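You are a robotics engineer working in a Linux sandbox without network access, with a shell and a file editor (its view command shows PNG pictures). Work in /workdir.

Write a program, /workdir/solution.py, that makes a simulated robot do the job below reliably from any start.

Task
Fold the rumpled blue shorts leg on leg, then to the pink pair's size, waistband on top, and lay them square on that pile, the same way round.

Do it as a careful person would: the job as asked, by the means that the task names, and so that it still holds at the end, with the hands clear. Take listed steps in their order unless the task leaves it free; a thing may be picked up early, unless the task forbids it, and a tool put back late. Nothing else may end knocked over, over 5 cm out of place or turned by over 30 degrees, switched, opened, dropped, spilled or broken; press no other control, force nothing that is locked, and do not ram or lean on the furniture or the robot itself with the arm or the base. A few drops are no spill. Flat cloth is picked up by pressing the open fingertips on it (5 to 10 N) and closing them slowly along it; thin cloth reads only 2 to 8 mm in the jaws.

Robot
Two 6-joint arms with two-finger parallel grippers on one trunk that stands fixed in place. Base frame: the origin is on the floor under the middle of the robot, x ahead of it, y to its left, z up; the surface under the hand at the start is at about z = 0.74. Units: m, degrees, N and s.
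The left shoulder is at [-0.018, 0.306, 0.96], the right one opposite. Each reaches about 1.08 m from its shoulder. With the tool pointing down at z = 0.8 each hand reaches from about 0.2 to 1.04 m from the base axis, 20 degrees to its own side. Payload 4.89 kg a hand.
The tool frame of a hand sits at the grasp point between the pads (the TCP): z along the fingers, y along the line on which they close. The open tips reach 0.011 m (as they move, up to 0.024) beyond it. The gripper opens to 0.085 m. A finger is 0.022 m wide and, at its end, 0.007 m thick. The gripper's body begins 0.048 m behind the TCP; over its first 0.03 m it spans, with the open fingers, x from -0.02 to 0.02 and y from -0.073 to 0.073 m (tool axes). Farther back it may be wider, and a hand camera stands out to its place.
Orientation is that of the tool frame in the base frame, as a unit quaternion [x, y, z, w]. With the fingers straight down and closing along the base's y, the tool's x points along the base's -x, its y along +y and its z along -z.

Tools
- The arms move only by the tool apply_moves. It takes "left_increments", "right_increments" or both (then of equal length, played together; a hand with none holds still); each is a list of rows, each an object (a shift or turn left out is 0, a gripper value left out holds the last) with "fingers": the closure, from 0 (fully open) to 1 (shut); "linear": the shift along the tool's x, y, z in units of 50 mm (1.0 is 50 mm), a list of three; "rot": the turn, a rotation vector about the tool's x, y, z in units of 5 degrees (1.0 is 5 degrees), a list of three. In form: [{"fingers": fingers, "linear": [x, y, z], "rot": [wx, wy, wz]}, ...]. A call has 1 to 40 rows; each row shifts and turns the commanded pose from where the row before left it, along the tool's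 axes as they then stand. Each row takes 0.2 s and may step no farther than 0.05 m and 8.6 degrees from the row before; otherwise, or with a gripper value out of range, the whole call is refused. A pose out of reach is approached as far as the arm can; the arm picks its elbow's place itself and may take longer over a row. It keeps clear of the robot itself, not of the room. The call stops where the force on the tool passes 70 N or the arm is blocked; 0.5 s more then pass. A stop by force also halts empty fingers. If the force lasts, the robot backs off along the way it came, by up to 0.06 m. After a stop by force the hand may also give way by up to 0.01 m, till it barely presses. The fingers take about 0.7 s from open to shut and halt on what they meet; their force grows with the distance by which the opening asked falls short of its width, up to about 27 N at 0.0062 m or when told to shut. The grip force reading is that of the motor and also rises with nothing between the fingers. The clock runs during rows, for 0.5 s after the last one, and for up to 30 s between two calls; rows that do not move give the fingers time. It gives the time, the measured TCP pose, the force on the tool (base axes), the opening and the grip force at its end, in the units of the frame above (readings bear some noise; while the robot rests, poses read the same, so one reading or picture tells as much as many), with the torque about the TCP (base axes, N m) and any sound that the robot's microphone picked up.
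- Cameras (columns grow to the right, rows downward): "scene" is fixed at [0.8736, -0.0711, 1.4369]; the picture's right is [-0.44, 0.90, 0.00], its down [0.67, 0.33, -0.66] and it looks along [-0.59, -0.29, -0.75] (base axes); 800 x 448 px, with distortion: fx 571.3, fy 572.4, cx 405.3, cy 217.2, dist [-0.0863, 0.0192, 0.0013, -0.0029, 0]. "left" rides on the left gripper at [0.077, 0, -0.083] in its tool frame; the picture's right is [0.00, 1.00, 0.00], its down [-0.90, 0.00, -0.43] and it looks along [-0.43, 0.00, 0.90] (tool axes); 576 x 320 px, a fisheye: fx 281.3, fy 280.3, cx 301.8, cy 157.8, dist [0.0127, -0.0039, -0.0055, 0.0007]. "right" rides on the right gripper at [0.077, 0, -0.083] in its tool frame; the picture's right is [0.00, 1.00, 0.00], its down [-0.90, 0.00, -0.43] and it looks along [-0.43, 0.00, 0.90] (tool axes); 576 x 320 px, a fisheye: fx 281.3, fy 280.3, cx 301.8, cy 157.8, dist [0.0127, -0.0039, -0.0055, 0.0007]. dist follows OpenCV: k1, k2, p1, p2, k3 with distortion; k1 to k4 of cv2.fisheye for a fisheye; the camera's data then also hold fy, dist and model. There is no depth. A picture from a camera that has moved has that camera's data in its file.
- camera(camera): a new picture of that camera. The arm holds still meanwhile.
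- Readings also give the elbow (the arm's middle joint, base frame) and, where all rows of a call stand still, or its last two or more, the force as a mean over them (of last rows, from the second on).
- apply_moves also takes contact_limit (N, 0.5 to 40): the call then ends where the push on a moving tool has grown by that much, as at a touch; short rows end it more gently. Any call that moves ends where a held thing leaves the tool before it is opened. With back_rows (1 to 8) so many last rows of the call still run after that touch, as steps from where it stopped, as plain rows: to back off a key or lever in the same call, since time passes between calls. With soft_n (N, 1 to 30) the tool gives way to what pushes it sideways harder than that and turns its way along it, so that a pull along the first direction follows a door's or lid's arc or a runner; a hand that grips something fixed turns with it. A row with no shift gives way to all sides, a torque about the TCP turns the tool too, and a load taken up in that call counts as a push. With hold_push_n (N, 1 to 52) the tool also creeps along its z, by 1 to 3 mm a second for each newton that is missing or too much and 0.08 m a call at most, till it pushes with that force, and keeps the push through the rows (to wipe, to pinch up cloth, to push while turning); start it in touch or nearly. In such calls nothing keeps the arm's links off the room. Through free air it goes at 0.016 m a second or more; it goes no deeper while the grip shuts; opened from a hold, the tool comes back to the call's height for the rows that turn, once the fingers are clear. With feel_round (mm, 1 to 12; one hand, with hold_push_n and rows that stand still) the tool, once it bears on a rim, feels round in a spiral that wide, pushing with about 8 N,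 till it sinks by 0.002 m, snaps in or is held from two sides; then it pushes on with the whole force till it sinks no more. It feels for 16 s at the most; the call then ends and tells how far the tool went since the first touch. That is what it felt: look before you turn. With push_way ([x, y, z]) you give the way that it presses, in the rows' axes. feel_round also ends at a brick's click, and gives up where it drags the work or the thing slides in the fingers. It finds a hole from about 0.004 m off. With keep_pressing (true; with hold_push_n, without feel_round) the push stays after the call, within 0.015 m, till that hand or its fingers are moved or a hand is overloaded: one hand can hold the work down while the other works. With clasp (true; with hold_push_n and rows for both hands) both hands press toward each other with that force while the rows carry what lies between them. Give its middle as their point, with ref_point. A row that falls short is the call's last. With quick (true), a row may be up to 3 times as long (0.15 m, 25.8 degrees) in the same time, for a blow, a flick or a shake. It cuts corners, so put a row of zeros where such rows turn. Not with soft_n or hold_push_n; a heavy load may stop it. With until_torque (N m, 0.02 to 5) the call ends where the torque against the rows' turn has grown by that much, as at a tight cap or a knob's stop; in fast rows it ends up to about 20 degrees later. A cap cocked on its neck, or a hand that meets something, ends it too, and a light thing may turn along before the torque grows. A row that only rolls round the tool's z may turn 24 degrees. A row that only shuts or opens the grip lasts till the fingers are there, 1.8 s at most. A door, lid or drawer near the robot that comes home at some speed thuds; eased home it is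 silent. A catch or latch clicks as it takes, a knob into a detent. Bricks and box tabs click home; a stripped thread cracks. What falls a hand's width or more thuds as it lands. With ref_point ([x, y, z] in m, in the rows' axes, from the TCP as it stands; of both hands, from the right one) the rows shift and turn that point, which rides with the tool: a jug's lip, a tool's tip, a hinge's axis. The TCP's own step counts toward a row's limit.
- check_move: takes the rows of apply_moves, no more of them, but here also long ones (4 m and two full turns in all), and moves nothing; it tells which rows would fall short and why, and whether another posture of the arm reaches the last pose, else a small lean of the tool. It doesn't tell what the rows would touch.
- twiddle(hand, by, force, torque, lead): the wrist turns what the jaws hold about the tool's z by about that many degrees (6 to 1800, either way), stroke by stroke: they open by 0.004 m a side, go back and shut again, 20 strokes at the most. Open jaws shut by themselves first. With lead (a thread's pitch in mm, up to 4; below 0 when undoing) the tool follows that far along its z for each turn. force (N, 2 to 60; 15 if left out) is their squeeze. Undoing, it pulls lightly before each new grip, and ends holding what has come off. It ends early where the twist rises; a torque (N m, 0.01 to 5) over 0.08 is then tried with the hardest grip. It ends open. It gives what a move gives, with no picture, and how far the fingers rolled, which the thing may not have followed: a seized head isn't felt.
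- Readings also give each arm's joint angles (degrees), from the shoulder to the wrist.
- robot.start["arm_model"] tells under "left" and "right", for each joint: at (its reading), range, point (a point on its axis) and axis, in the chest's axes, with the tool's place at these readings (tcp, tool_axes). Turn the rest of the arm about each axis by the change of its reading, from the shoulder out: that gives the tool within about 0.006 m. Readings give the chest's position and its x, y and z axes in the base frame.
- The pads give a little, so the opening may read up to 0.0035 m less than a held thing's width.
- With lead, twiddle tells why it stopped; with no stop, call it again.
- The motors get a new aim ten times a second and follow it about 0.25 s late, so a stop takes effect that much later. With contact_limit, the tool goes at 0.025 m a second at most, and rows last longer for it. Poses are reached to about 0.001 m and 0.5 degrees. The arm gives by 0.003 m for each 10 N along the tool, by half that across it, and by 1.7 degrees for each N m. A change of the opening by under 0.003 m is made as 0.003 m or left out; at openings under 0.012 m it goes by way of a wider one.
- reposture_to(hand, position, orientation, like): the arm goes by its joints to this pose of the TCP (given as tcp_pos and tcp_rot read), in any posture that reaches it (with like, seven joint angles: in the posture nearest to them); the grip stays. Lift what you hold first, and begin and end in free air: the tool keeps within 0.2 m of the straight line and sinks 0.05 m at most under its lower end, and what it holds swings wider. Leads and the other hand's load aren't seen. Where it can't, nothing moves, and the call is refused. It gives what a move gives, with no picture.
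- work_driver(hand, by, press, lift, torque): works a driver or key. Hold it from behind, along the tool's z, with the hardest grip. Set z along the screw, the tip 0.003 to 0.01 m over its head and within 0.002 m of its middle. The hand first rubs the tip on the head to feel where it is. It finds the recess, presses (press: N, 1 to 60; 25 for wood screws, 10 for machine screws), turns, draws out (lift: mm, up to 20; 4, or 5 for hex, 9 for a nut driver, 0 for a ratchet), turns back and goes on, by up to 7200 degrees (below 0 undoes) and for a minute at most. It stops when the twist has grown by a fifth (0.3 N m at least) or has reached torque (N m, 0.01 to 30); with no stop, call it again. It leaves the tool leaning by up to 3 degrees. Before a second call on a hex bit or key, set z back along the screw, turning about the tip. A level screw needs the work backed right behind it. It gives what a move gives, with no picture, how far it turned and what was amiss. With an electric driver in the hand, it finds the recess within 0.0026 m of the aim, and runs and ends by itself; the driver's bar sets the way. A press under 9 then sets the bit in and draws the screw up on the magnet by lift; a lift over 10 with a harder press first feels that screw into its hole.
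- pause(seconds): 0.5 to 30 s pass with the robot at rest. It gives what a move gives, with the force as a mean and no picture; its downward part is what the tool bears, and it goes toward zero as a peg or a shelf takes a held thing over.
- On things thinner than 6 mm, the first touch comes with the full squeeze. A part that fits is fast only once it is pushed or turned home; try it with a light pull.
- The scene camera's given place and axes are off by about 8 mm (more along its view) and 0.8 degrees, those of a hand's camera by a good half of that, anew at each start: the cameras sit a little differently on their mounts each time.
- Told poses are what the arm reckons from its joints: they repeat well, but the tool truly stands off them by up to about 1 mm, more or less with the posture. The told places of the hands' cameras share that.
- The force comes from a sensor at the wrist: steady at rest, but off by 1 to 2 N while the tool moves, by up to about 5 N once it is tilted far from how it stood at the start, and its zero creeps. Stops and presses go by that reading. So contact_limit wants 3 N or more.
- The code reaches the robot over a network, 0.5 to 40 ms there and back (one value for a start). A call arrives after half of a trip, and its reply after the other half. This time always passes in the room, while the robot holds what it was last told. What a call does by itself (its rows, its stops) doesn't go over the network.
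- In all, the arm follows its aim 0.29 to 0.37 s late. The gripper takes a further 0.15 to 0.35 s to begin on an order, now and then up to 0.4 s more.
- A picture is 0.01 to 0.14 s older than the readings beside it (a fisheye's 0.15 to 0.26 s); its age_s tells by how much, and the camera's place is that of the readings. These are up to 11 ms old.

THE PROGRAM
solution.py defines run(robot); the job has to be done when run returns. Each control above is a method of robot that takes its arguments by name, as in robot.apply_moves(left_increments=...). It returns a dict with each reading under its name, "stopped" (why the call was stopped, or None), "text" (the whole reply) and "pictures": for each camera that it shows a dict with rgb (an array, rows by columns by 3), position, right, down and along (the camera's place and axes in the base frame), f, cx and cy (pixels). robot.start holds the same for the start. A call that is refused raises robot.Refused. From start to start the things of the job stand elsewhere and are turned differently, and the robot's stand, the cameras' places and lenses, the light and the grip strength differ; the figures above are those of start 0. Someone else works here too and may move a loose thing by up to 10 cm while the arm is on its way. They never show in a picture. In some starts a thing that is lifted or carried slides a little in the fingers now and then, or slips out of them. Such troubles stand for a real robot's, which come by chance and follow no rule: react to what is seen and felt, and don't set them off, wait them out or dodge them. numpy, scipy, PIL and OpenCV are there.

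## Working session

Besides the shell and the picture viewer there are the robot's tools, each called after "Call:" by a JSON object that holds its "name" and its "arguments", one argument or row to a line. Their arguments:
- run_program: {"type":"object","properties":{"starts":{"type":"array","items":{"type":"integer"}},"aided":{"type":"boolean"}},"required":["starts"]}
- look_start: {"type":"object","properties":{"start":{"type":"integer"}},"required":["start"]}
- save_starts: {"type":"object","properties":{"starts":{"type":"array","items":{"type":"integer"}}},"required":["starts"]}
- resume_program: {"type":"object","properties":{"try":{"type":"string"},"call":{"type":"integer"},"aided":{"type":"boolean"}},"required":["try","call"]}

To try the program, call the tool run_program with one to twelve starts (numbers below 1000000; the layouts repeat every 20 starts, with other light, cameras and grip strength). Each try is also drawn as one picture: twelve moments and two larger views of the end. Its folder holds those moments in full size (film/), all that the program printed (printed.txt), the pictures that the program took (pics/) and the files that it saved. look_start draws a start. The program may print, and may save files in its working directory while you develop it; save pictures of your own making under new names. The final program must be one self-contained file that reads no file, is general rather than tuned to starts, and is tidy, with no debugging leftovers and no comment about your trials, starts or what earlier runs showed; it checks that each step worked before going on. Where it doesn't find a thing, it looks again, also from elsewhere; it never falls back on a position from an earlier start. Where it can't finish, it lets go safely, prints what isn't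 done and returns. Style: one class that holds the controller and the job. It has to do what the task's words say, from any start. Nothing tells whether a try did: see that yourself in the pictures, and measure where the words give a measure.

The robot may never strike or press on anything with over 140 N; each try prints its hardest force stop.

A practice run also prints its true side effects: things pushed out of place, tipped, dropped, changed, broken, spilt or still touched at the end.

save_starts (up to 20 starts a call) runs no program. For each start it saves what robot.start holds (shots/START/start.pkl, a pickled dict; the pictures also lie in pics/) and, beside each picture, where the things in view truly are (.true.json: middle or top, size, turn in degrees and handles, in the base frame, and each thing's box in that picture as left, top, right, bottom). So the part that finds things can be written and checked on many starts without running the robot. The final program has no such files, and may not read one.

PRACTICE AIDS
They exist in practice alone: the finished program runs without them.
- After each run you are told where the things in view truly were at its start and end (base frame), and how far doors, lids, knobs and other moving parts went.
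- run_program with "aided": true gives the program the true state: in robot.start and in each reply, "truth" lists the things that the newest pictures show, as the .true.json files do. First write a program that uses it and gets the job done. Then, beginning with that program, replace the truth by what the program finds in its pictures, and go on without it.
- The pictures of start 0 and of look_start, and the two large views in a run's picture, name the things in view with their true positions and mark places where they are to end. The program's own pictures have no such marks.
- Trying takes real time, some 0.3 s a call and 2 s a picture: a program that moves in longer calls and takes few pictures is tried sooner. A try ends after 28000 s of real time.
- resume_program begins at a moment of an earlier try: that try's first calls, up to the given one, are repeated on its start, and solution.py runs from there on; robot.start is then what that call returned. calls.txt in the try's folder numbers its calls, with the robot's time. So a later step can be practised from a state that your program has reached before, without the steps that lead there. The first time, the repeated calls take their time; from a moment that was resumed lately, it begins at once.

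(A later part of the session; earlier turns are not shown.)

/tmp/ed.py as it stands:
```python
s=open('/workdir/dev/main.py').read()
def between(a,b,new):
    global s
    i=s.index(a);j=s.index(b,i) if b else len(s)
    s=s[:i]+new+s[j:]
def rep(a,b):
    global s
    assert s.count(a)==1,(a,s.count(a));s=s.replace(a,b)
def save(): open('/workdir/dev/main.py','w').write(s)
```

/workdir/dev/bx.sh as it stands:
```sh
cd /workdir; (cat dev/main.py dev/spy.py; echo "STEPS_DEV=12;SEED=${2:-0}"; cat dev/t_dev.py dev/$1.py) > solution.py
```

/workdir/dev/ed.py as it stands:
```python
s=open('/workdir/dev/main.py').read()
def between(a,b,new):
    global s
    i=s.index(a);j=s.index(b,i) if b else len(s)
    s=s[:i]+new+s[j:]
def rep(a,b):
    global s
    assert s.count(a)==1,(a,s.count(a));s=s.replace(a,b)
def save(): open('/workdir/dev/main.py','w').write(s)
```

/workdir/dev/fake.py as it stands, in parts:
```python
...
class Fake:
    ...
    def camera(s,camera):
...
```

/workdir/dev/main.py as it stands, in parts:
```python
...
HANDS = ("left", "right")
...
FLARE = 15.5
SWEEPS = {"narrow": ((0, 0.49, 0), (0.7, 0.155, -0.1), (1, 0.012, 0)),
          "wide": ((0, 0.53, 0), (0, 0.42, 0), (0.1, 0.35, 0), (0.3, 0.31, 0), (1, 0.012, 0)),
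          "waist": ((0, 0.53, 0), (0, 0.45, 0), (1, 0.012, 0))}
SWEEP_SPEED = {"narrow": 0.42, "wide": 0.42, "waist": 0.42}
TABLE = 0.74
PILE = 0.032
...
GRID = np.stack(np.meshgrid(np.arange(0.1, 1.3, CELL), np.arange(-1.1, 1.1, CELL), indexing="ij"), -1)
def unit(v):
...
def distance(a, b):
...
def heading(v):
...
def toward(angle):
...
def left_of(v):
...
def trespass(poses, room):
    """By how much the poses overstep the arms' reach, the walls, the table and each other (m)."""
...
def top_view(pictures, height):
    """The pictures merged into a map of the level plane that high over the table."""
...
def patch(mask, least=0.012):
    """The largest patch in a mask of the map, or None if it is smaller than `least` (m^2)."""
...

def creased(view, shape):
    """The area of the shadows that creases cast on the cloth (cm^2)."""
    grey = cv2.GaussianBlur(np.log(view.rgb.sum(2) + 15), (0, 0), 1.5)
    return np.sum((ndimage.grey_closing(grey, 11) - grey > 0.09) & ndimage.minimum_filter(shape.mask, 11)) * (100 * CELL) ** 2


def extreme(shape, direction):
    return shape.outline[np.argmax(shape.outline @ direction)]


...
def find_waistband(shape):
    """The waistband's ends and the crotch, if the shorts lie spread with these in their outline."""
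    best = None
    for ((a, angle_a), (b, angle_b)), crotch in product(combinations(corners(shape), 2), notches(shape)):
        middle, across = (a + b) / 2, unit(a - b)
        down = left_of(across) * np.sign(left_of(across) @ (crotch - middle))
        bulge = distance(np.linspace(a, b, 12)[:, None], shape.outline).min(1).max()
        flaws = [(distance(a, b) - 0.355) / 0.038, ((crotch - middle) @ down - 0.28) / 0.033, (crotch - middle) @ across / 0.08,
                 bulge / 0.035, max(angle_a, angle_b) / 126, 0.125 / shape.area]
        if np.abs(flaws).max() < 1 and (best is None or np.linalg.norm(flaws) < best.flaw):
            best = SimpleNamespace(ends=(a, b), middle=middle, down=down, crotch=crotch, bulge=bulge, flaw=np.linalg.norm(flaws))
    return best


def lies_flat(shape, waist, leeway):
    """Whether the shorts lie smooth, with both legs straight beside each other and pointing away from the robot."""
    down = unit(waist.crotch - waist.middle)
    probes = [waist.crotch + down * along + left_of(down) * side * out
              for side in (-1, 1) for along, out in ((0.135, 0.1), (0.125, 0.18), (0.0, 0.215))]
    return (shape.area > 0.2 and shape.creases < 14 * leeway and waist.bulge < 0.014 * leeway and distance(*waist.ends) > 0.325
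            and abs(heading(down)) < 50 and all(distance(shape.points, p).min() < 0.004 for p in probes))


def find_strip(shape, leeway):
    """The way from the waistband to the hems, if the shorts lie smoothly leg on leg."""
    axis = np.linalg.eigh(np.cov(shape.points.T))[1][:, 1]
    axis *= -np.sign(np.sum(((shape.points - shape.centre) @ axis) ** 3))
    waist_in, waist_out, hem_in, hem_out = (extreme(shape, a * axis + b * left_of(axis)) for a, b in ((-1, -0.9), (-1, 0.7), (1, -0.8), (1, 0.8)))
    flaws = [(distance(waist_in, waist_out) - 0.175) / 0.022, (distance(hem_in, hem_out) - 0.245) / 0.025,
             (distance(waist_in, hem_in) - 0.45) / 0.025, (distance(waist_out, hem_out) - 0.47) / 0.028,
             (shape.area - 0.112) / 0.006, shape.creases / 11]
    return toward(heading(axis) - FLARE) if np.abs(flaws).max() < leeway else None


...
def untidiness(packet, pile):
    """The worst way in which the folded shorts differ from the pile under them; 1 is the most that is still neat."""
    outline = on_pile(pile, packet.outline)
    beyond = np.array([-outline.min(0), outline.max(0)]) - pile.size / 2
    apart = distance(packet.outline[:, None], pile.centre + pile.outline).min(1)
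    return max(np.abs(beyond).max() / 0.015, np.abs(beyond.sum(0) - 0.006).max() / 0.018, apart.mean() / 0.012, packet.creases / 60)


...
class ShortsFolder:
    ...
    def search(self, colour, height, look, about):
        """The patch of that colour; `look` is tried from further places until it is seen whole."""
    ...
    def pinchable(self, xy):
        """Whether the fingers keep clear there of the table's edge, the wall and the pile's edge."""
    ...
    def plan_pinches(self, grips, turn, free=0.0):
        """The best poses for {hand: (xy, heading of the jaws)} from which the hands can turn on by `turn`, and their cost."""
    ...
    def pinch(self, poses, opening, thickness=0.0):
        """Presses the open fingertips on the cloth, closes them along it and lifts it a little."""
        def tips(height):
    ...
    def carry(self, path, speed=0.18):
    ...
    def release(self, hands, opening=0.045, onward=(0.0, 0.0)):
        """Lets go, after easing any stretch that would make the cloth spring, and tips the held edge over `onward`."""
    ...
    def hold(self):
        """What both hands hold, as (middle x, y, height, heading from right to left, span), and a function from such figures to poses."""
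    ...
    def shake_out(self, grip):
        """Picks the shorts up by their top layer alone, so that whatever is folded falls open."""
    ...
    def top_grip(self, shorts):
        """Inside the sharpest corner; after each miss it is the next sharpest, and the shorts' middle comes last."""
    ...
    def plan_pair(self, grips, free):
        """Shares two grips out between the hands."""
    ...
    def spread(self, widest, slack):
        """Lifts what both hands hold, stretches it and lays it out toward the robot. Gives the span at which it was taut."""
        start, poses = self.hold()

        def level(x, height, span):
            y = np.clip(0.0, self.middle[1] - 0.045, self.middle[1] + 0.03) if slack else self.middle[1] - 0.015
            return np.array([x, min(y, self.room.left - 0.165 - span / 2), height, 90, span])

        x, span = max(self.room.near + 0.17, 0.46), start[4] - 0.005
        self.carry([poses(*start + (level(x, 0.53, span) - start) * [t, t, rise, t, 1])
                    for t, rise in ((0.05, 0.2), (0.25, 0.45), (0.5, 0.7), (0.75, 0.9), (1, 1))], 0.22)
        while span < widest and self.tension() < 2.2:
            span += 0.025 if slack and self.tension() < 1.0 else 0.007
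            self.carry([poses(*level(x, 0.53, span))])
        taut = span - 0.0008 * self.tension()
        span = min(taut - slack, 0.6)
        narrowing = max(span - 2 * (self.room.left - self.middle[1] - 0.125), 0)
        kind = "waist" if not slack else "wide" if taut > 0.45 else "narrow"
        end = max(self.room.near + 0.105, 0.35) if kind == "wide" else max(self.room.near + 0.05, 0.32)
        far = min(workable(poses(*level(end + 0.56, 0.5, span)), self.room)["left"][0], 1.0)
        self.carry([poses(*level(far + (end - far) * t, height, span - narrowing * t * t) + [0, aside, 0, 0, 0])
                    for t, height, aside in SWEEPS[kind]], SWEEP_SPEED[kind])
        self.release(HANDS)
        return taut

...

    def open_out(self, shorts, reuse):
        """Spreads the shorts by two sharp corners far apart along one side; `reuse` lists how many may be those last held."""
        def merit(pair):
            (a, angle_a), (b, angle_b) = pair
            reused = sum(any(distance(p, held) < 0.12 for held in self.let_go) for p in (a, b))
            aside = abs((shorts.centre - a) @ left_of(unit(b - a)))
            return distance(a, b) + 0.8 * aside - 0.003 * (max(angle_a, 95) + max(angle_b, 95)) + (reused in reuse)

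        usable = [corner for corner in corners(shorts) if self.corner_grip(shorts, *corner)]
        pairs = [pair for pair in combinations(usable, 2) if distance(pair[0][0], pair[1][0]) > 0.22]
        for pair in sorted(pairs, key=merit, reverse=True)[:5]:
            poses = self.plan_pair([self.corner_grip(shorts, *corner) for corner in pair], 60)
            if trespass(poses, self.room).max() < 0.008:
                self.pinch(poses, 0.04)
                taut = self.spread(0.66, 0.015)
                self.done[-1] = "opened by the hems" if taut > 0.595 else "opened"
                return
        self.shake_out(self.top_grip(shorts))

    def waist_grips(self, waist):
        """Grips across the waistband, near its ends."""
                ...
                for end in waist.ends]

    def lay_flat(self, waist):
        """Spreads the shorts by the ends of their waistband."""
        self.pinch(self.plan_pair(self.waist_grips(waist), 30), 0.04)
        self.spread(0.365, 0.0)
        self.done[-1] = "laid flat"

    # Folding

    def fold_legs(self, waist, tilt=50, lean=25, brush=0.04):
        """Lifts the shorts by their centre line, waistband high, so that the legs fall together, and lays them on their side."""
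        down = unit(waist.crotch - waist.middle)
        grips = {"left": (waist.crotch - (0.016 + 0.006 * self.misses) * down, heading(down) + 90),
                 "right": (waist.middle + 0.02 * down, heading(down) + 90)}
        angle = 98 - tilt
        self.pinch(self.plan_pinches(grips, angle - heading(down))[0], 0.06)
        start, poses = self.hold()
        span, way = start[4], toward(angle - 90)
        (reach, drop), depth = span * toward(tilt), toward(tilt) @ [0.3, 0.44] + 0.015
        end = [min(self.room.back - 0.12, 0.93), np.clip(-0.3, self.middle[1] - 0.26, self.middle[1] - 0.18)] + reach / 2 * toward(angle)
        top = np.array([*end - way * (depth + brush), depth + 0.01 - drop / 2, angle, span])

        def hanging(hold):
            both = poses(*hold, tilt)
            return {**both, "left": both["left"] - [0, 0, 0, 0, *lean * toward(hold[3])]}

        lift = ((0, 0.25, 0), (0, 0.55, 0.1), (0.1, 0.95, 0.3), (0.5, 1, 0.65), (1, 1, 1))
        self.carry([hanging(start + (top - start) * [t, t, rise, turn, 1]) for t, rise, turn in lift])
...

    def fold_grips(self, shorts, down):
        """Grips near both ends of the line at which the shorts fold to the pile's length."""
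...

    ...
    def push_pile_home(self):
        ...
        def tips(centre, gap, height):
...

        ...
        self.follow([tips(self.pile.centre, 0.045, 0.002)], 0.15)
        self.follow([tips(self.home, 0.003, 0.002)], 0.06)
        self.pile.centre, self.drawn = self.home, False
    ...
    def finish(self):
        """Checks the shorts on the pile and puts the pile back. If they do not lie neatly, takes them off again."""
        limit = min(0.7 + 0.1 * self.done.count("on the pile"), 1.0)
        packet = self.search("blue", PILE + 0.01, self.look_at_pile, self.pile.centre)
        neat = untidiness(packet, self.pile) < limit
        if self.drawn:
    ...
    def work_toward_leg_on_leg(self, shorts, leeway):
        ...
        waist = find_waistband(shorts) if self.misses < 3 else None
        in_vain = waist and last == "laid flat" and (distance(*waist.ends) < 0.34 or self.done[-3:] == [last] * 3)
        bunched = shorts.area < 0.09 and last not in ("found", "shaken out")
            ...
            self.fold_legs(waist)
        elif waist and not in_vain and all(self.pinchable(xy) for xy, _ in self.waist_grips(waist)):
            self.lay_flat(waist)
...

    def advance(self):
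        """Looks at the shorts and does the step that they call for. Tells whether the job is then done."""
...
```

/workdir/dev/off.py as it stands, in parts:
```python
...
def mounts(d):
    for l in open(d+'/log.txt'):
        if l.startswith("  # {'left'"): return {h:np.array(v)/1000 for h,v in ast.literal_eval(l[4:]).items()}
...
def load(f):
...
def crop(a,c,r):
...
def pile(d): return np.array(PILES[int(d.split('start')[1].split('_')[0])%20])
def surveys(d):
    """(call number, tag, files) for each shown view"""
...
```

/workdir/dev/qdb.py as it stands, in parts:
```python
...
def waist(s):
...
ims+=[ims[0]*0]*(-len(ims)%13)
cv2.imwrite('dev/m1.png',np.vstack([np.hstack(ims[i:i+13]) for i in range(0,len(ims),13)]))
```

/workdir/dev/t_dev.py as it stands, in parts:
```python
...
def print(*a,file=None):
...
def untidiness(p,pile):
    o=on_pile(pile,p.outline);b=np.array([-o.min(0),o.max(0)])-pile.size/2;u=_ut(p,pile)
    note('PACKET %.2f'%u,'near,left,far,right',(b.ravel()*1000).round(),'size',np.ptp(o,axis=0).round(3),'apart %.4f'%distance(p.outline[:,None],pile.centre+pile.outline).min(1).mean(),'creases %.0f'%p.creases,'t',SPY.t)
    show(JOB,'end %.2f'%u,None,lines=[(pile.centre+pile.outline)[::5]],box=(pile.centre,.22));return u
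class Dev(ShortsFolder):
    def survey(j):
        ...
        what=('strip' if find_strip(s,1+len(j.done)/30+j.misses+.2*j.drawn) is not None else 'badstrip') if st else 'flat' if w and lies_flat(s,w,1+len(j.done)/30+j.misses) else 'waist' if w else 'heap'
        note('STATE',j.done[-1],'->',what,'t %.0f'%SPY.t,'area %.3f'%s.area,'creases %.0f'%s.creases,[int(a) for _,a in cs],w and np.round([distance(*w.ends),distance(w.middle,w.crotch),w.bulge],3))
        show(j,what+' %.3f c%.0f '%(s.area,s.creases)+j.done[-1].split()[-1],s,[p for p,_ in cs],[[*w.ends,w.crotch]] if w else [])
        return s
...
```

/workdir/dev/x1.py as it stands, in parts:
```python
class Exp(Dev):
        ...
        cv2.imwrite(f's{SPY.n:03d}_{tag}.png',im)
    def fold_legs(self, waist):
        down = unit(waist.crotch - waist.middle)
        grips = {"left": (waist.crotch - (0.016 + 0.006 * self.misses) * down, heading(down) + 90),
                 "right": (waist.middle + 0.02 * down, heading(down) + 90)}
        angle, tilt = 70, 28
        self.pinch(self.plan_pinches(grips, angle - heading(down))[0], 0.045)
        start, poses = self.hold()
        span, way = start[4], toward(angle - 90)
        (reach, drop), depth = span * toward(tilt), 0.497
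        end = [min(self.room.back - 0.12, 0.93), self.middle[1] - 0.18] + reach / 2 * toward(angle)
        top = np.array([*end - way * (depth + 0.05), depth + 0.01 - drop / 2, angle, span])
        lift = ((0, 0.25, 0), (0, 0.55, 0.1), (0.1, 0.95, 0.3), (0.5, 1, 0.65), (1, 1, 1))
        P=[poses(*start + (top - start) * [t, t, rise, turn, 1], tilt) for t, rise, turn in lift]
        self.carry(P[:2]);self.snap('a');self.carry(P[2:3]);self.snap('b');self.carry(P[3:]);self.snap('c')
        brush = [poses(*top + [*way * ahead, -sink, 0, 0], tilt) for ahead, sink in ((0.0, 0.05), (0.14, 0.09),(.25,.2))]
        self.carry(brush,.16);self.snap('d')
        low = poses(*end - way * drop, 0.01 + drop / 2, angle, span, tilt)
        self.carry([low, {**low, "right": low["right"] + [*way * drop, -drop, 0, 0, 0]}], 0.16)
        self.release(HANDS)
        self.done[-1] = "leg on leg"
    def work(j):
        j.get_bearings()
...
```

```bash
cd /workdir && python3 - <<'E'
exec(open('/workdir/dev/ed.py').read())
between('    def fold_legs(self, waist','    def fold_grips(','''    def fold_legs(self, waist):
        """Lifts the shorts by their centre line, waistband high, so that the legs fall together, and lays them on their side."""
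        down = unit(waist.crotch - waist.middle)
        grips = {"left": (waist.crotch - (0.016 + 0.006 * self.misses) * down, heading(down) + 90),
                 "right": (waist.middle + 0.02 * down, heading(down) + 90)}
        angle, tilt, depth = 68, 30, 0.46
        self.pinch(self.plan_pinches(grips, angle - heading(down))[0], 0.048)
        start, poses = self.hold()
        span, way = start[4], toward(angle - 90)
        reach, drop = span * toward(tilt)
        end = [min(self.room.back - 0.12, 0.93), self.middle[1] - 0.19] + reach / 2 * toward(angle)
        top = np.array([*end - way * (depth + 0.09), depth + 0.035 - drop / 2, angle, span])
        lift = ((0, 0.25, 0), (0, 0.55, 0.1), (0.1, 0.95, 0.3), (0.5, 1, 0.65), (1, 1, 1))
        self.carry([poses(*start + (top - start) * [t, t, rise, turn, 1], tilt) for t, rise, turn in lift])
        brush = [poses(*top + [*way * ahead, -sink, 0, 0], tilt) for ahead, sink in ((0.0, 0.025), (0.15, 0.095))]
        low = poses(*end - way * drop, 0.01 + drop / 2, angle, span, tilt)
        self.carry([*brush, low, {**low, "right": low["right"] + [*way * drop, -drop, 0, 0, 0]}], 0.16)
        self.release(HANDS, 0.03, (0.03, 0.0))
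        self.done[-1] = "leg on leg"

''')
rep('(0.7, 0.155, -0.1)','(0.7, 0.155, -0.08)')
rep('''SWEEP_SPEED = {"narrow": 0.42, "wide": 0.42, "waist": 0.42}
''','')
rep('SWEEP_SPEED[kind]','0.48')
between('    def open_out(self','        usable = [','''    def open_out(self, shorts, again=False):
        """Spreads the shorts by two sharp corners far apart along one side: new ones, or `again` by those last held."""
        def merit(pair):
            (a, angle_a), (b, angle_b) = pair
            reused = sum(any(distance(p, held) < 0.07 for held in self.let_go) for p in (a, b))
            aside = abs((shorts.centre - a) @ left_of(unit(b - a)))
            return distance(a, b) + aside - 0.002 * (max(angle_a, 95) + max(angle_b, 95)) + (0.11 if again else -0.11) * reused

''')
between('def creased(','def extreme(','''def creased(view, shape):
    """The points of the cloth that lie in the shadow of a crease."""
    grey = cv2.GaussianBlur(np.log(view.rgb.sum(2) + 15), (0, 0), 1.5)
    return GRID[(ndimage.grey_closing(grey, 11) - grey > 0.09) & ndimage.minimum_filter(shape.mask, 11)]


''')
between('        flaws = [(distance(a, b) - 0.355)','        if np.abs(flaws).max() < 1 and','''        flaws = [(distance(a, b) - 0.345) / 0.055, ((crotch - middle) @ down - 0.278) / 0.042, (crotch - middle) @ across / 0.08,
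                 bulge / 0.035, max(angle_a, angle_b) / 145, 0.115 / shape.area, np.max((shape.outline - middle) @ down) / 0.51]
''')
between('def lies_flat(','def find_strip(','''def lies_flat(shape, waist, leeway):
    """Whether the shorts lie smooth about their centre line, with both legs beside each other and pointing away from the robot."""
    down = unit(waist.crotch - waist.middle)
    probes = [waist.crotch + down * along + left_of(down) * side * out
              for side in (-1, 1) for along, out in ((0.135, 0.1), (0.125, 0.17), (0.0, 0.2))]
    creases = np.sum(distance(shape.creases, waist.crotch - 0.1 * down) < 0.11)
    return (shape.area > 0.192 and creases < 150 * leeway and waist.bulge < 0.015 * leeway and distance(*waist.ends) > 0.335
            and abs(heading(down)) < 50 and all(distance(shape.points, p).min() < 0.004 for p in probes))


''')
rep('''             (shape.area - 0.112) / 0.006, shape.creases / 11]''','''             (shape.area - 0.113) / 0.006, np.sum((shape.creases - shape.centre) @ axis < 0) / 350, len(shape.creases) / 1400]''')
rep('packet.creases / 60','len(packet.creases) / 1500')
rep('''    beyond = np.array([-outline.min(0), outline.max(0)]) - pile.size / 2
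''','''    beyond = np.array([-outline.min(0), outline.max(0)]) - pile.size / 2 - [[0.003, 0.0], [0.003, 0.006]]
''')
rep('np.abs(beyond.sum(0) - 0.006).max()','np.abs(beyond.sum(0)).max()')
rep('''        limit = min(0.7 + 0.1 * self.done.count("on the pile"), 1.0)
''','')
rep('self.pile) < limit','self.pile) < 1.0')
rep('tips(self.home, 0.003, 0.002)','tips(self.home, 0.008, 0.002)')
between('    def lay_flat(self','    # Folding','''    def lay_flat(self, shorts, waist):
        """Spreads the shorts by the ends of their waistband, or by other corners if those are out of reach."""
        grips = self.waist_grips(waist)
        poses = self.plan_pair(grips, 30)
        if trespass(poses, self.room).max() > 0.008 or not all(self.pinchable(xy) for xy, _ in grips):
            self.open_out(shorts)
            return
        self.pinch(poses, 0.04)
        self.spread(0.365, 0.0)
        self.done[-1] = "laid flat"

''')
between('        elif waist and not in_vain','    def advance(','''        elif waist and not in_vain:
            self.lay_flat(shorts, waist)
        elif bunched or last == "found untidy" or self.misses >= 3 or all(step.startswith("opened") for step in self.done[-5:]):
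            self.shake_out(self.top_grip(shorts))
        else:
            self.open_out(shorts, last == "opened by the hems" and self.done[-2] != last and shorts.area > 0.145)

''')
rep('(distance(*waist.ends) < 0.34 or','(distance(*waist.ends) < 0.335 or')
save()
t=open('dev/t_dev.py').read().replace('%p.creases','%(len(p.creases)*.04)').replace("%s.creases","%(len(s.creases)*.04)").replace('(s.area,s.creases)','(s.area,len(s.creases)*.04)');open('dev/t_dev.py','w').write(t)
E
cat > /tmp/e.py <<'E'
import sys;sys.path.insert(0,'/workdir/dev')
from off import *
from main import *
from multiprocessing import Pool
def one(d):
    R=[]
    for n,tag,F in surveys(d):
        if tag=='end' or len(F)<2 or n<45: continue
        l=re.search(rf'\[{n}\] camera.*?STATE ([^\n]*)',open(d+'/log.txt').read(),re.S)[1]
        if not l.startswith(('laid','leg')): continue
        v=top_view([load(f) for f in F],.008);s=patch(v.blue);s.creases=creased(v,s)
        im=np.clip(crop(v.rgb,s.centre,.32),0,255).astype(np.uint8)[...,::-1];im=cv2.resize(im,(140,140),interpolation=cv2.INTER_AREA)
        if l.startswith('leg'):
            k=next((x for x in np.arange(.4,4,.1) if find_strip(s,x) is not None),4);key=10+k;tx='%.1f'%k
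        else:
            w=find_waistband(s);k=next((x for x in np.arange(.4,5,.1) if w and lies_flat(s,w,x)),5);key=k;tx='%.1f'%k
        cv2.putText(im,tx,(2,13),0,.45,(0,0,255),1);R.append((key,im))
    return R
with Pool(2) as p: R=sum(p.map(one,sorted(glob.glob('runs/03[0-3]_*'))),[])
R.sort(key=lambda r:r[0]);print(np.round([r[0] for r in R],1).tolist())
ims=[r[1] for r in R if .75<r[0]<10 or r[0]>10.75];ims+=[ims[0]*0]*(-len(ims)%13)
cv2.imwrite('dev/m1.png',np.vstack([np.hstack(ims[i:i+13]) for i in range(0,len(ims),13)]))
E
python3 /tmp/e.py
```

```text
[0.4, 0.4, 0.4, 0.4, 0.4, 0.4, 0.4, 0.5, 0.5, 0.5, 0.5, 0.5, 0.5, 0.5, 0.5, 0.6, 0.6, 0.6, 0.6, 0.6, 0.6, 0.7, 0.7, 0.7, 0.8, 0.8, 0.8, 0.9, 0.9, 1.0, 1.0, 1.1, 1.2, 1.2, 1.3, 1.4, 1.4, 1.5, 1.9, 2.1, 2.8, 2.9, 4.0, 4.3, 5.0, 5.0, 5.0, 5.0, 5.0, 5.0, 5.0, 10.4, 10.4, 10.4, 10.5, 10.5, 10.5, 10.5, 10.5, 10.5, 10.6, 10.6, 10.6, 10.6, 10.8, 10.8, 10.8, 10.9, 10.9, 10.9, 10.9, 10.9, 11.0, 11.0, 11.0, 11.0, 11.0, 11.1, 11.1, 11.4, 11.7, 11.7, 11.7, 13.1, 14.0, 14.0, 14.0, 14.0]
```

View /workdir/dev/m1.png

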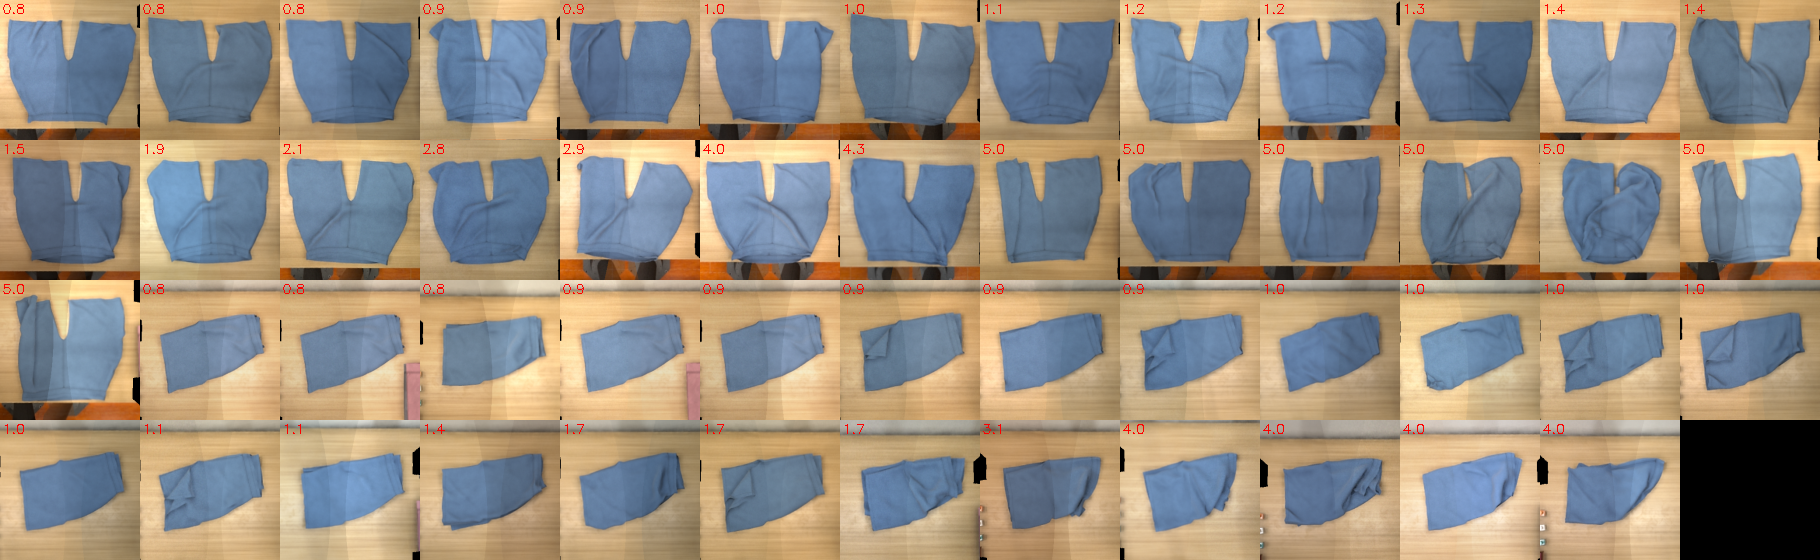

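```bash
cd /workdir && wc -l dev/main.py && sed -n 1,420p dev/main.py
```

```text
867 dev/main.py
"""Folds the blue shorts leg on leg, then to the pink pair's size, and lays them on that pile.

A pose is [x, y, z, yaw, lean_x, lean_y]: the place of the shut fingertips, the tool's turn about
the vertical, and how far the fingers swing from straight down toward the base's x and y (degrees).
"""
from itertools import combinations, permutations, product
from types import SimpleNamespace

import cv2
import numpy as np
from scipy import ndimage, optimize
from scipy.spatial.transform import Rotation as Rot

HANDS = ("left", "right")
SIDE = {"left": 1.0, "right": -1.0}
OTHER = {"left": "right", "right": "left"}
MOST_STEPS = 50
FLARE = 15.5
SWEEPS = {"narrow": ((0, 0.49, 0), (0.7, 0.155, -0.08), (1, 0.012, 0)),
          "wide": ((0, 0.53, 0), (0, 0.42, 0), (0.1, 0.35, 0), (0.3, 0.31, 0), (1, 0.012, 0)),
          "waist": ((0, 0.53, 0), (0, 0.45, 0), (1, 0.012, 0))}
TABLE = 0.74
PILE = 0.032
JAW = 0.085
TIP = 0.023
CAMERA = np.array([0.077, 0.0, -0.083 - TIP])
STRETCHED = 0.80
GIRTH = np.array([0.085, 0.085, 0.08, 0.08, 0.08, 0.07, 0.04])
CELL = 0.002
GRID = np.stack(np.meshgrid(np.arange(0.1, 1.3, CELL), np.arange(-1.1, 1.1, CELL), indexing="ij"), -1)


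def unit(v):
    return np.asarray(v, float) / (np.linalg.norm(v) + 1e-12)


def distance(a, b):
    return np.linalg.norm(np.subtract(a, b), axis=-1)


def heading(v):
    return float(np.degrees(np.arctan2(v[1], v[0])))


def toward(angle):
    return np.array([np.cos(np.radians(angle)), np.sin(np.radians(angle))])


def left_of(v):
    return np.array([-v[1], v[0]])


def wrap(angle, period=360.0):
    return (angle + period / 2) % period - period / 2


# ---------------------------------------------------------------- the arms

def pose_at(xy, height, yaw, lean=(0.0, 0.0)):
    return np.array([xy[0], xy[1], TABLE + height, yaw, lean[0], lean[1]])


def axes(pose):
    swing = Rot.from_rotvec([pose[5], -pose[4], 0.0], degrees=True)
    return (swing * Rot.from_rotvec([0.0, 0.0, pose[3]], degrees=True)).as_matrix() * [-1, 1, -1]


def shortening(opening):
    """How far the fingertips draw back as the jaws open."""
    return TIP + 0.0332 - np.sqrt(0.0572 ** 2 - (opening / 2 - 0.006) ** 2)


def shoulder(hand):
    return np.array([0.06, 0.42 * SIDE[hand], 0.96])


def pan(hand, wrist):
    """The heading of the arm's plane when its wrist is there."""
    d = wrist[:2] - shoulder(hand)[:2]
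    return heading(d) + SIDE[hand] * np.degrees(np.arcsin(min(0.134 / np.linalg.norm(d), 1.0)))


def skeleton(hand, pose):
    """Both sides of the elbow, the three wrist joints, the gripper's body and its camera."""
    R = axes(pose)
    wrist = pose[:3] - (0.242 + TIP) * R[:, 2]
    out = np.append(toward(pan(hand, wrist)), 0.0)
    across = np.append(left_of(out), 0.0)
    offset = 0.134 * SIDE[hand] * across
    knuckle = wrist - 0.1 * unit(np.cross(R[:, 2], across))
    arm = knuckle + offset - shoulder(hand)
    length = np.linalg.norm(arm)
    rise = np.arctan2(arm[2], arm @ out) + np.arccos(min((0.425 ** 2 + length ** 2 - 0.392 ** 2) / (0.85 * length), 1.0))
    elbow = shoulder(hand) + 0.425 * (np.cos(rise) * out + [0, 0, np.sin(rise)])
    return np.array([elbow - offset, elbow, knuckle + offset, knuckle, wrist,
                     pose[:3] - 0.09 * R[:, 2], pose[:3] + R @ CAMERA])


def trespass(poses, room):
    """By how much the poses overstep the arms' reach, the walls, the table and each other (m)."""
    over, beads = [], []
    for hand, pose in poses.items():
        bones = skeleton(hand, pose)
        over += [distance(bones[2], shoulder(hand)) - STRETCHED,
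                 0.3 - distance(bones[4, :2], shoulder(hand)[:2]),
                 max(np.max(bones[:, 0] + GIRTH), pose[0] + 0.04) - room.back,
                 room.side - min(np.min(bones[:, 1] - GIRTH), pose[1] - 0.03),
                 min(pose[2], TABLE + 0.1) + 0.045 - bones[6, 2]]
        chain = np.column_stack([bones, 0.88 * GIRTH])
        beads.append(np.linspace(chain[:-1], chain[1:], 6).reshape(-1, 4))
    if len(beads) == 2:
        a, b = beads[0][:, None], beads[1]
        over.append(np.max(a[..., 3] + b[:, 3] - distance(a[..., :3], b[:, :3])))
    return np.maximum(over, 0.0)


def leaned(poses, room):
    """The poses with the fingers leaned by as little as makes them workable."""
    def with_lean(extra):
        return {h: p + [0, 0, 0, 0, *e] for (h, p), e in zip(poses.items(), extra.reshape(-1, 2))}

    def cost(extra):
        return np.append(extra, 2000 * trespass(with_lean(extra), room))

    if not trespass(poses, room).any():
        return poses
    return with_lean(optimize.least_squares(cost, np.ones(2 * len(poses)), bounds=(-55, 55), ftol=1e-3, max_nfev=30).x)


def workable(poses, room):
    """The leaned poses, drawn in toward easy reach together where leaning is not enough."""
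    for _ in range(30):
        result = leaned(poses, room)
        over = trespass(result, room).max()
        if over < 0.006:
            break
        inward = unit([0.55, 0.0] - np.mean([p[:2] for p in poses.values()], 0)) * [1.0, 0.3]
        poses = {h: p + [*unit(inward) * max(over, 0.01), 0, 0, 0, 0] for h, p in poses.items()}
    return result


# ---------------------------------------------------------------- the pictures

def project(pic, points):
    """Pixels of base-frame points in a hand camera's fisheye picture, and their angle off its axis."""
    x, y, z = np.moveaxis((points - pic.position) @ pic.axes, -1, 0)
    r = np.hypot(x, y) + 1e-12
    angle = np.arctan2(r, z)
    bent = angle * np.polyval([*pic.dist[3::-1], 1.0], angle ** 2) / r
    return np.stack([pic.f * x * bent + pic.cx, pic.fy * y * bent + pic.cy], -1).astype(np.float32), angle


def past_fingers(pic, pose):
    """The pixels that the open fingers of the camera's own hand leave free."""
    mask = np.ones(pic.rgb.shape[:2], np.uint8)
    parts = (((-0.016, 0.016), (0.037, 0.057), (-0.053, -0.008)), ((-0.02, 0.022), (0.034, 0.072), (-0.073, -0.045)))
    for side, part in product((-1, 1), parts):
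        box = np.array(list(product(*part))) * [1, side, 1]
        cv2.fillConvexPoly(mask, cv2.convexHull(project(pic, pose[:3] + box @ axes(pose).T)[0].astype(np.int32)), 0)
    return mask


def top_view(pictures, height):
    """The pictures merged into a map of the level plane that high over the table."""
    plane = np.dstack([GRID, np.full(GRID.shape[:2], TABLE + height)])
    total, weights = np.zeros(plane.shape), np.zeros(plane.shape[:2])
    for pic in pictures:
        pixels, angle = project(pic, plane)
        weight = cv2.remap(pic.free, pixels, None, cv2.INTER_NEAREST) * (angle < 0.98) / distance(plane, pic.position) ** 16
        total += cv2.remap(pic.rgb, pixels, None, cv2.INTER_LINEAR, borderMode=cv2.BORDER_REPLICATE) * weight[..., None]
        weights += weight
    rgb = total / np.maximum(weights, 1e-9)[..., None]
    r, g, b = np.log(cv2.GaussianBlur(rgb, (0, 0), 0.8) + 5).transpose(2, 0, 1)
    cold, magenta = b - r, r + b - 2 * g
    return SimpleNamespace(rgb=rgb, seen=weights > 0, cold=cold, magenta=magenta, blue=cold > 0.14,
                           pink=(magenta > 0.15) & (cold > -0.62) & (cold < 0.05))


def trued(pic, error):
    """The picture with its camera's turn, shift and focal length corrected."""
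    return SimpleNamespace(**{**vars(pic), "axes": pic.axes @ Rot.from_rotvec(error[:3]).as_matrix(),
                              "position": pic.position + pic.axes @ error[3:6],
                              "f": pic.f * (1 + error[6]), "fy": pic.fy * (1 + error[6])})


def matches(first, second):
    """Where the same details lie on the maps of two pictures."""
    views = [top_view([pic], 0.01) for pic in (first, second)]
    grey = [v.rgb[..., 0] / (cv2.GaussianBlur(v.rgb[..., 0], (0, 0), 6) + 10) for v in views]
    grey = [np.clip(250 * g - 110, 0, 255).astype(np.uint8) for g in grey]
    shared = ndimage.minimum_filter(views[0].seen & views[1].seen, 41).astype(np.uint8)
    spots = cv2.goodFeaturesToTrack(grey[0], 80, 0.02, 8, mask=shared, blockSize=9)
    if spots is None:
        return np.zeros((2, 0, 3))
    moved, found, _ = cv2.calcOpticalFlowPyrLK(*grey, spots, None, winSize=(25, 25), maxLevel=1)
    return [np.insert(GRID[0, 0] + CELL * p[found == 1][:, ::-1], 2, TABLE + 0.01, 1) for p in (spots, moved)]


def camera_error(pictures):
    """The correction under which pictures taken at one place, with the hand turned, agree best."""
    pairs = [(pair, matches(*pair)) for pair in combinations(pictures, 2)]

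    def corrected(pic, points, error):
        x, y, z = ((points - pic.position) @ pic.axes).T
        pic, off = trued(pic, error), np.hypot(x, y) + 1e-9
        rays = np.column_stack([x, y, off / np.tan(np.arctan2(off, z) / (1 + error[6]))]) @ pic.axes.T
        return (pic.position + rays * (points[:, 2:] - pic.position[2]) / rays[:, 2:])[:, :2]

    def misfit(error):
        apart = np.vstack([corrected(a, here, error) - corrected(b, there, error) for (a, b), (here, there) in pairs])
        return np.append(np.arcsinh(apart / 0.0007), error / np.repeat([0.008, 0.004, 0.012], [3, 3, 1]))

    return optimize.least_squares(misfit, np.zeros(7), x_scale=0.005).x


def patch(mask, least=0.012):
    """The largest patch in a mask of the map, or None if it is smaller than `least` (m^2)."""
    labels, _ = ndimage.label(ndimage.binary_opening(mask, np.ones((3, 3))))
    sizes = np.bincount(labels.ravel(), minlength=2)[1:] * CELL ** 2
    if sizes.max() < least:
        return None
    mask = ndimage.binary_fill_holes(labels == 1 + sizes.argmax())
    contour = cv2.findContours(mask.astype(np.uint8), cv2.RETR_EXTERNAL, cv2.CHAIN_APPROX_NONE)[0][0][:, 0]
    points = GRID[mask]
    return SimpleNamespace(mask=mask, points=points, centre=points.mean(0), area=len(points) * CELL ** 2,
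                           outline=GRID[contour[:, 1], contour[:, 0]])


def creased(view, shape):
    """The points of the cloth that lie in the shadow of a crease."""
    grey = cv2.GaussianBlur(np.log(view.rgb.sum(2) + 15), (0, 0), 1.5)
    return GRID[(ndimage.grey_closing(grey, 11) - grey > 0.09) & ndimage.minimum_filter(shape.mask, 11)]


def extreme(shape, direction):
    return shape.outline[np.argmax(shape.outline @ direction)]


def inward(shape, point):
    return unit(shape.points[distance(shape.points, point) < 0.045].mean(0) - point)


def corners(shape):
    """The outline's outward corners, each with its angle."""
    angles = np.array([np.sum(distance(shape.points, p) < 0.04) for p in shape.outline[::2]]) * CELL ** 2 * 360 / (np.pi * 0.04 ** 2)
    angles += np.linspace(0, 0.01, len(angles))
    sharp = (angles == ndimage.minimum_filter1d(angles, 21, mode="wrap")) & (angles < 150)
    return list(zip(shape.outline[::2][sharp], angles[sharp]))


def notches(shape):
    """The deepest point of each bay in the outline."""
    hull = np.sort(cv2.convexHull(shape.outline.astype(np.float32), returnPoints=False).ravel())
    for a, b in zip(hull, np.append(hull[1:], hull[0] + len(shape.outline))):
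        bay = np.take(shape.outline, range(a, b + 1), 0, mode="wrap")
        depth = np.abs((bay - bay[0]) @ left_of(unit(bay[-1] - bay[0])))
        if depth.max() > 0.03:
            yield bay[depth > depth.max() - 0.004].mean(0)


def find_waistband(shape):
    """The waistband's ends and the crotch, if the shorts lie spread with these in their outline."""
    best = None
    for ((a, angle_a), (b, angle_b)), crotch in product(combinations(corners(shape), 2), notches(shape)):
        middle, across = (a + b) / 2, unit(a - b)
        down = left_of(across) * np.sign(left_of(across) @ (crotch - middle))
        bulge = distance(np.linspace(a, b, 12)[:, None], shape.outline).min(1).max()
        flaws = [(distance(a, b) - 0.345) / 0.055, ((crotch - middle) @ down - 0.278) / 0.042, (crotch - middle) @ across / 0.08,
                 bulge / 0.035, max(angle_a, angle_b) / 145, 0.115 / shape.area, np.max((shape.outline - middle) @ down) / 0.51]
        if np.abs(flaws).max() < 1 and (best is None or np.linalg.norm(flaws) < best.flaw):
            best = SimpleNamespace(ends=(a, b), middle=middle, down=down, crotch=crotch, bulge=bulge, flaw=np.linalg.norm(flaws))
    return best


def lies_flat(shape, waist, leeway):
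    """Whether the shorts lie smooth about their centre line, with both legs beside each other and pointing away from the robot."""
    down = unit(waist.crotch - waist.middle)
    probes = [waist.crotch + down * along + left_of(down) * side * out
              for side in (-1, 1) for along, out in ((0.135, 0.1), (0.125, 0.17), (0.0, 0.2))]
    creases = np.sum(distance(shape.creases, waist.crotch - 0.1 * down) < 0.11)
    return (shape.area > 0.192 and creases < 150 * leeway and waist.bulge < 0.015 * leeway and distance(*waist.ends) > 0.335
            and abs(heading(down)) < 50 and all(distance(shape.points, p).min() < 0.004 for p in probes))


def find_strip(shape, leeway):
    """The way from the waistband to the hems, if the shorts lie smoothly leg on leg."""
    axis = np.linalg.eigh(np.cov(shape.points.T))[1][:, 1]
    axis *= -np.sign(np.sum(((shape.points - shape.centre) @ axis) ** 3))
    waist_in, waist_out, hem_in, hem_out = (extreme(shape, a * axis + b * left_of(axis)) for a, b in ((-1, -0.9), (-1, 0.7), (1, -0.8), (1, 0.8)))
    flaws = [(distance(waist_in, waist_out) - 0.175) / 0.022, (distance(hem_in, hem_out) - 0.245) / 0.025,
             (distance(waist_in, hem_in) - 0.45) / 0.025, (distance(waist_out, hem_out) - 0.47) / 0.028,
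             (shape.area - 0.113) / 0.006, np.sum((shape.creases - shape.centre) @ axis < 0) / 350, len(shape.creases) / 1400]
    return toward(heading(axis) - FLARE) if np.abs(flaws).max() < leeway else None


def find_pile(shape):
    """The pink pair's middle, size and outline about the middle, the way from its fold to its waistband, and that to its open side."""
    centre, size, angle = cv2.minAreaRect(shape.outline.astype(np.float32))
    empty = centre - shape.centre
    out = toward(angle if size[0] > size[1] else angle + 90)
    up, out = (way * np.sign(way @ empty) for way in (left_of(out), out))
    return SimpleNamespace(centre=np.array(centre), size=np.sort(size), outline=shape.outline - centre, up=up, out=out)


def on_pile(pile, points):
    """The points in the pile's own axes."""
    return (points - pile.centre) @ np.column_stack([pile.up, pile.out])


def off_pile(pile, points):
    """How far the points lie outside the pile's edges."""
    return np.max(np.abs(on_pile(pile, points)) - pile.size / 2, -1)


def untidiness(packet, pile):
    """The worst way in which the folded shorts differ from the pile under them; 1 is the most that is still neat."""
    outline = on_pile(pile, packet.outline)
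    beyond = np.array([-outline.min(0), outline.max(0)]) - pile.size / 2 - [[0.003, 0.0], [0.003, 0.006]]
    apart = distance(packet.outline[:, None], pile.centre + pile.outline).min(1)
    return max(np.abs(beyond).max() / 0.015, np.abs(beyond.sum(0)).max() / 0.018, apart.mean() / 0.012, len(packet.creases) / 1500)


def find_room(view, shorts, pink):
    """The table's near edge, the walls behind it and beside the pile, and where other things begin on its left."""
    xs, ys = GRID[:, 0, 0], GRID[0, :, 1]
    bare = view.seen & ~ndimage.maximum_filter(shorts.mask | pink.mask, 13)
    colour = np.ma.array(view.cold, mask=~bare | (np.abs(ys - shorts.centre[1]) > 0.3))
    step = np.ma.median(np.abs(sum(np.roll(colour, i, 0) - np.roll(colour, -i, 0) for i in range(1, 7)) / 5), 1).filled(1.0)
    edges = xs[(step > 0.18) & (step == ndimage.maximum_filter1d(step, 15))]
    near = np.max(edges[edges < shorts.centre[0] - 0.1], initial=xs[0])
    back = np.min(edges[edges > shorts.centre[0] + 0.1], initial=xs[-1])
    rows = (xs > near + 0.03) & (xs < back - 0.03)
    things = bare & ((np.abs(view.cold - np.ma.median(colour[rows])) > 0.42) | (view.magenta > 0.11))
    things = ndimage.binary_opening(things, np.ones((5, 5)))[rows].any(0)
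    left = np.min(ys[things & (ys > shorts.points[:, 1].max())], initial=shorts.centre[1] + 0.5)
    return SimpleNamespace(near=near, back=back - 0.01, left=left - 0.01, side=pink.points[:, 1].min() - 0.025)


# ---------------------------------------------------------------- the robot and its job

class Setback(Exception):
    """A step went wrong; the hands let go and the job goes on from what is then seen."""


class ShortsFolder:
    def __init__(self, robot):
        self.robot = robot
        self.state = robot.start
        self.errors = {h: np.zeros(7) for h in HANDS}
        self.room = SimpleNamespace(back=np.inf, side=-np.inf)
        self.middle = None      # of the free part of the table, between the pile and the other things
        self.pile = None
        self.home = None        # where the pile belongs, once it has been drawn out
        self.drawn = False
        self.done = ["found"]   # what has been done to the shorts, step by step
        self.let_go = []        # where both hands last laid down their corners
        self.misses = 0         # pinches in a row that caught nothing

    # Moving

    def pose(self, hand):
        R = Rot.from_quat(self.state[hand + "_tcp_rot"]).as_matrix()
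        tip = self.state[hand + "_tcp_pos"] + TIP * R[:, 2]
        _, _, z, w = Rot.from_matrix(R * [-1, 1, -1]).as_quat()
        arm = pan(hand, tip - 0.265 * R[:, 2])
        lean = unit(R[:2, 2]) * np.degrees(np.arccos(min(-R[2, 2], 1.0)))
        return np.array([*tip, arm + wrap(2 * heading((w, z)) - arm), *lean])

    def send(self, rows, **options):
        self.state = self.robot.apply_moves(**{h + "_increments": r for h, r in rows.items()}, **options)
        if self.state["stopped"]:
            raise Setback(self.state["stopped"])

    def follow(self, path, speed, opening=None):
        """Takes the hands in straight lines through a list of {hand: pose}."""
        step, turn = 0.2 * speed, 15.0 if speed > 0.22 else 7.0
        at = {h: self.pose(h) for h in path[0]}
        rows = {h: [] for h in at}
        for goal in path:
            count = int(max(max(distance(goal[h][:3], at[h][:3]) / step, distance(goal[h][3:], at[h][3:]) / turn) for h in at)) + 1
            for h in at:
                line = np.linspace(at[h], goal[h], count + 1)
                for a, b in zip(line, line[1:]):
                    A, B = axes(a), axes(b)
                    shift = b[:3] - a[:3] - TIP * (B[:, 2] - A[:, 2])
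                    rows[h].append({"linear": (A.T @ shift / 0.05).tolist(),
                                    "rot": (Rot.from_matrix(A.T @ B).as_rotvec(degrees=True) / 5).tolist(),
                                    **({} if opening is None else {"fingers": 1 - opening / JAW})})
            at = goal
        for i in range(0, max(map(len, rows.values())), 40):
            self.send({h: r[i:i + 40] for h, r in rows.items()}, quick=speed > 0.22)
        if any(distance(self.pose(h)[:3], at[h][:3]) > 0.025 for h in at):
            raise Setback("a hand fell short of its goal")

    def move(self, path, speed=0.4, opening=None):
        """Follows the path, with the fingers leaned as reach, the walls and the other arm demand."""
        at = {h: self.pose(h) for h in path[0]}
        steps, stride = [], 0.2 * speed * max(int(0.62 / speed), 1)
        for goal in path:
            count = int(max(distance(goal[h][:3], at[h][:3]) for h in at) / stride) + 1
            steps += [workable({h: at[h] + (goal[h] - at[h]) * (i + 1) / count for h in at}, self.room) for i in range(count)]
            at = goal
        self.follow(steps, speed, opening)

    def lifted(self, hands, by, onward=(0.0, 0.0)):
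        return {h: self.pose(h) + [*onward, by, 0, 0, 0] for h in hands}

    # Looking

    def look(self, places, yaws, height=0.54, roll=0.0):
        """Pictures from straight above the places, {hand: xy}."""
        goals = {}
        for h, xy in places.items():
            goals[h] = pose_at(xy, height, yaws[h], [roll, 0] - 15 * toward(yaws[h]))
            goals[h][:3] -= axes(goals[h]) @ CAMERA
        self.move([goals], opening=JAW)
        self.state = self.robot.pause(seconds=0.5)
        pictures = []
        for h in places:
            pic = SimpleNamespace(**self.robot.camera(camera=h)["pictures"][h])
```

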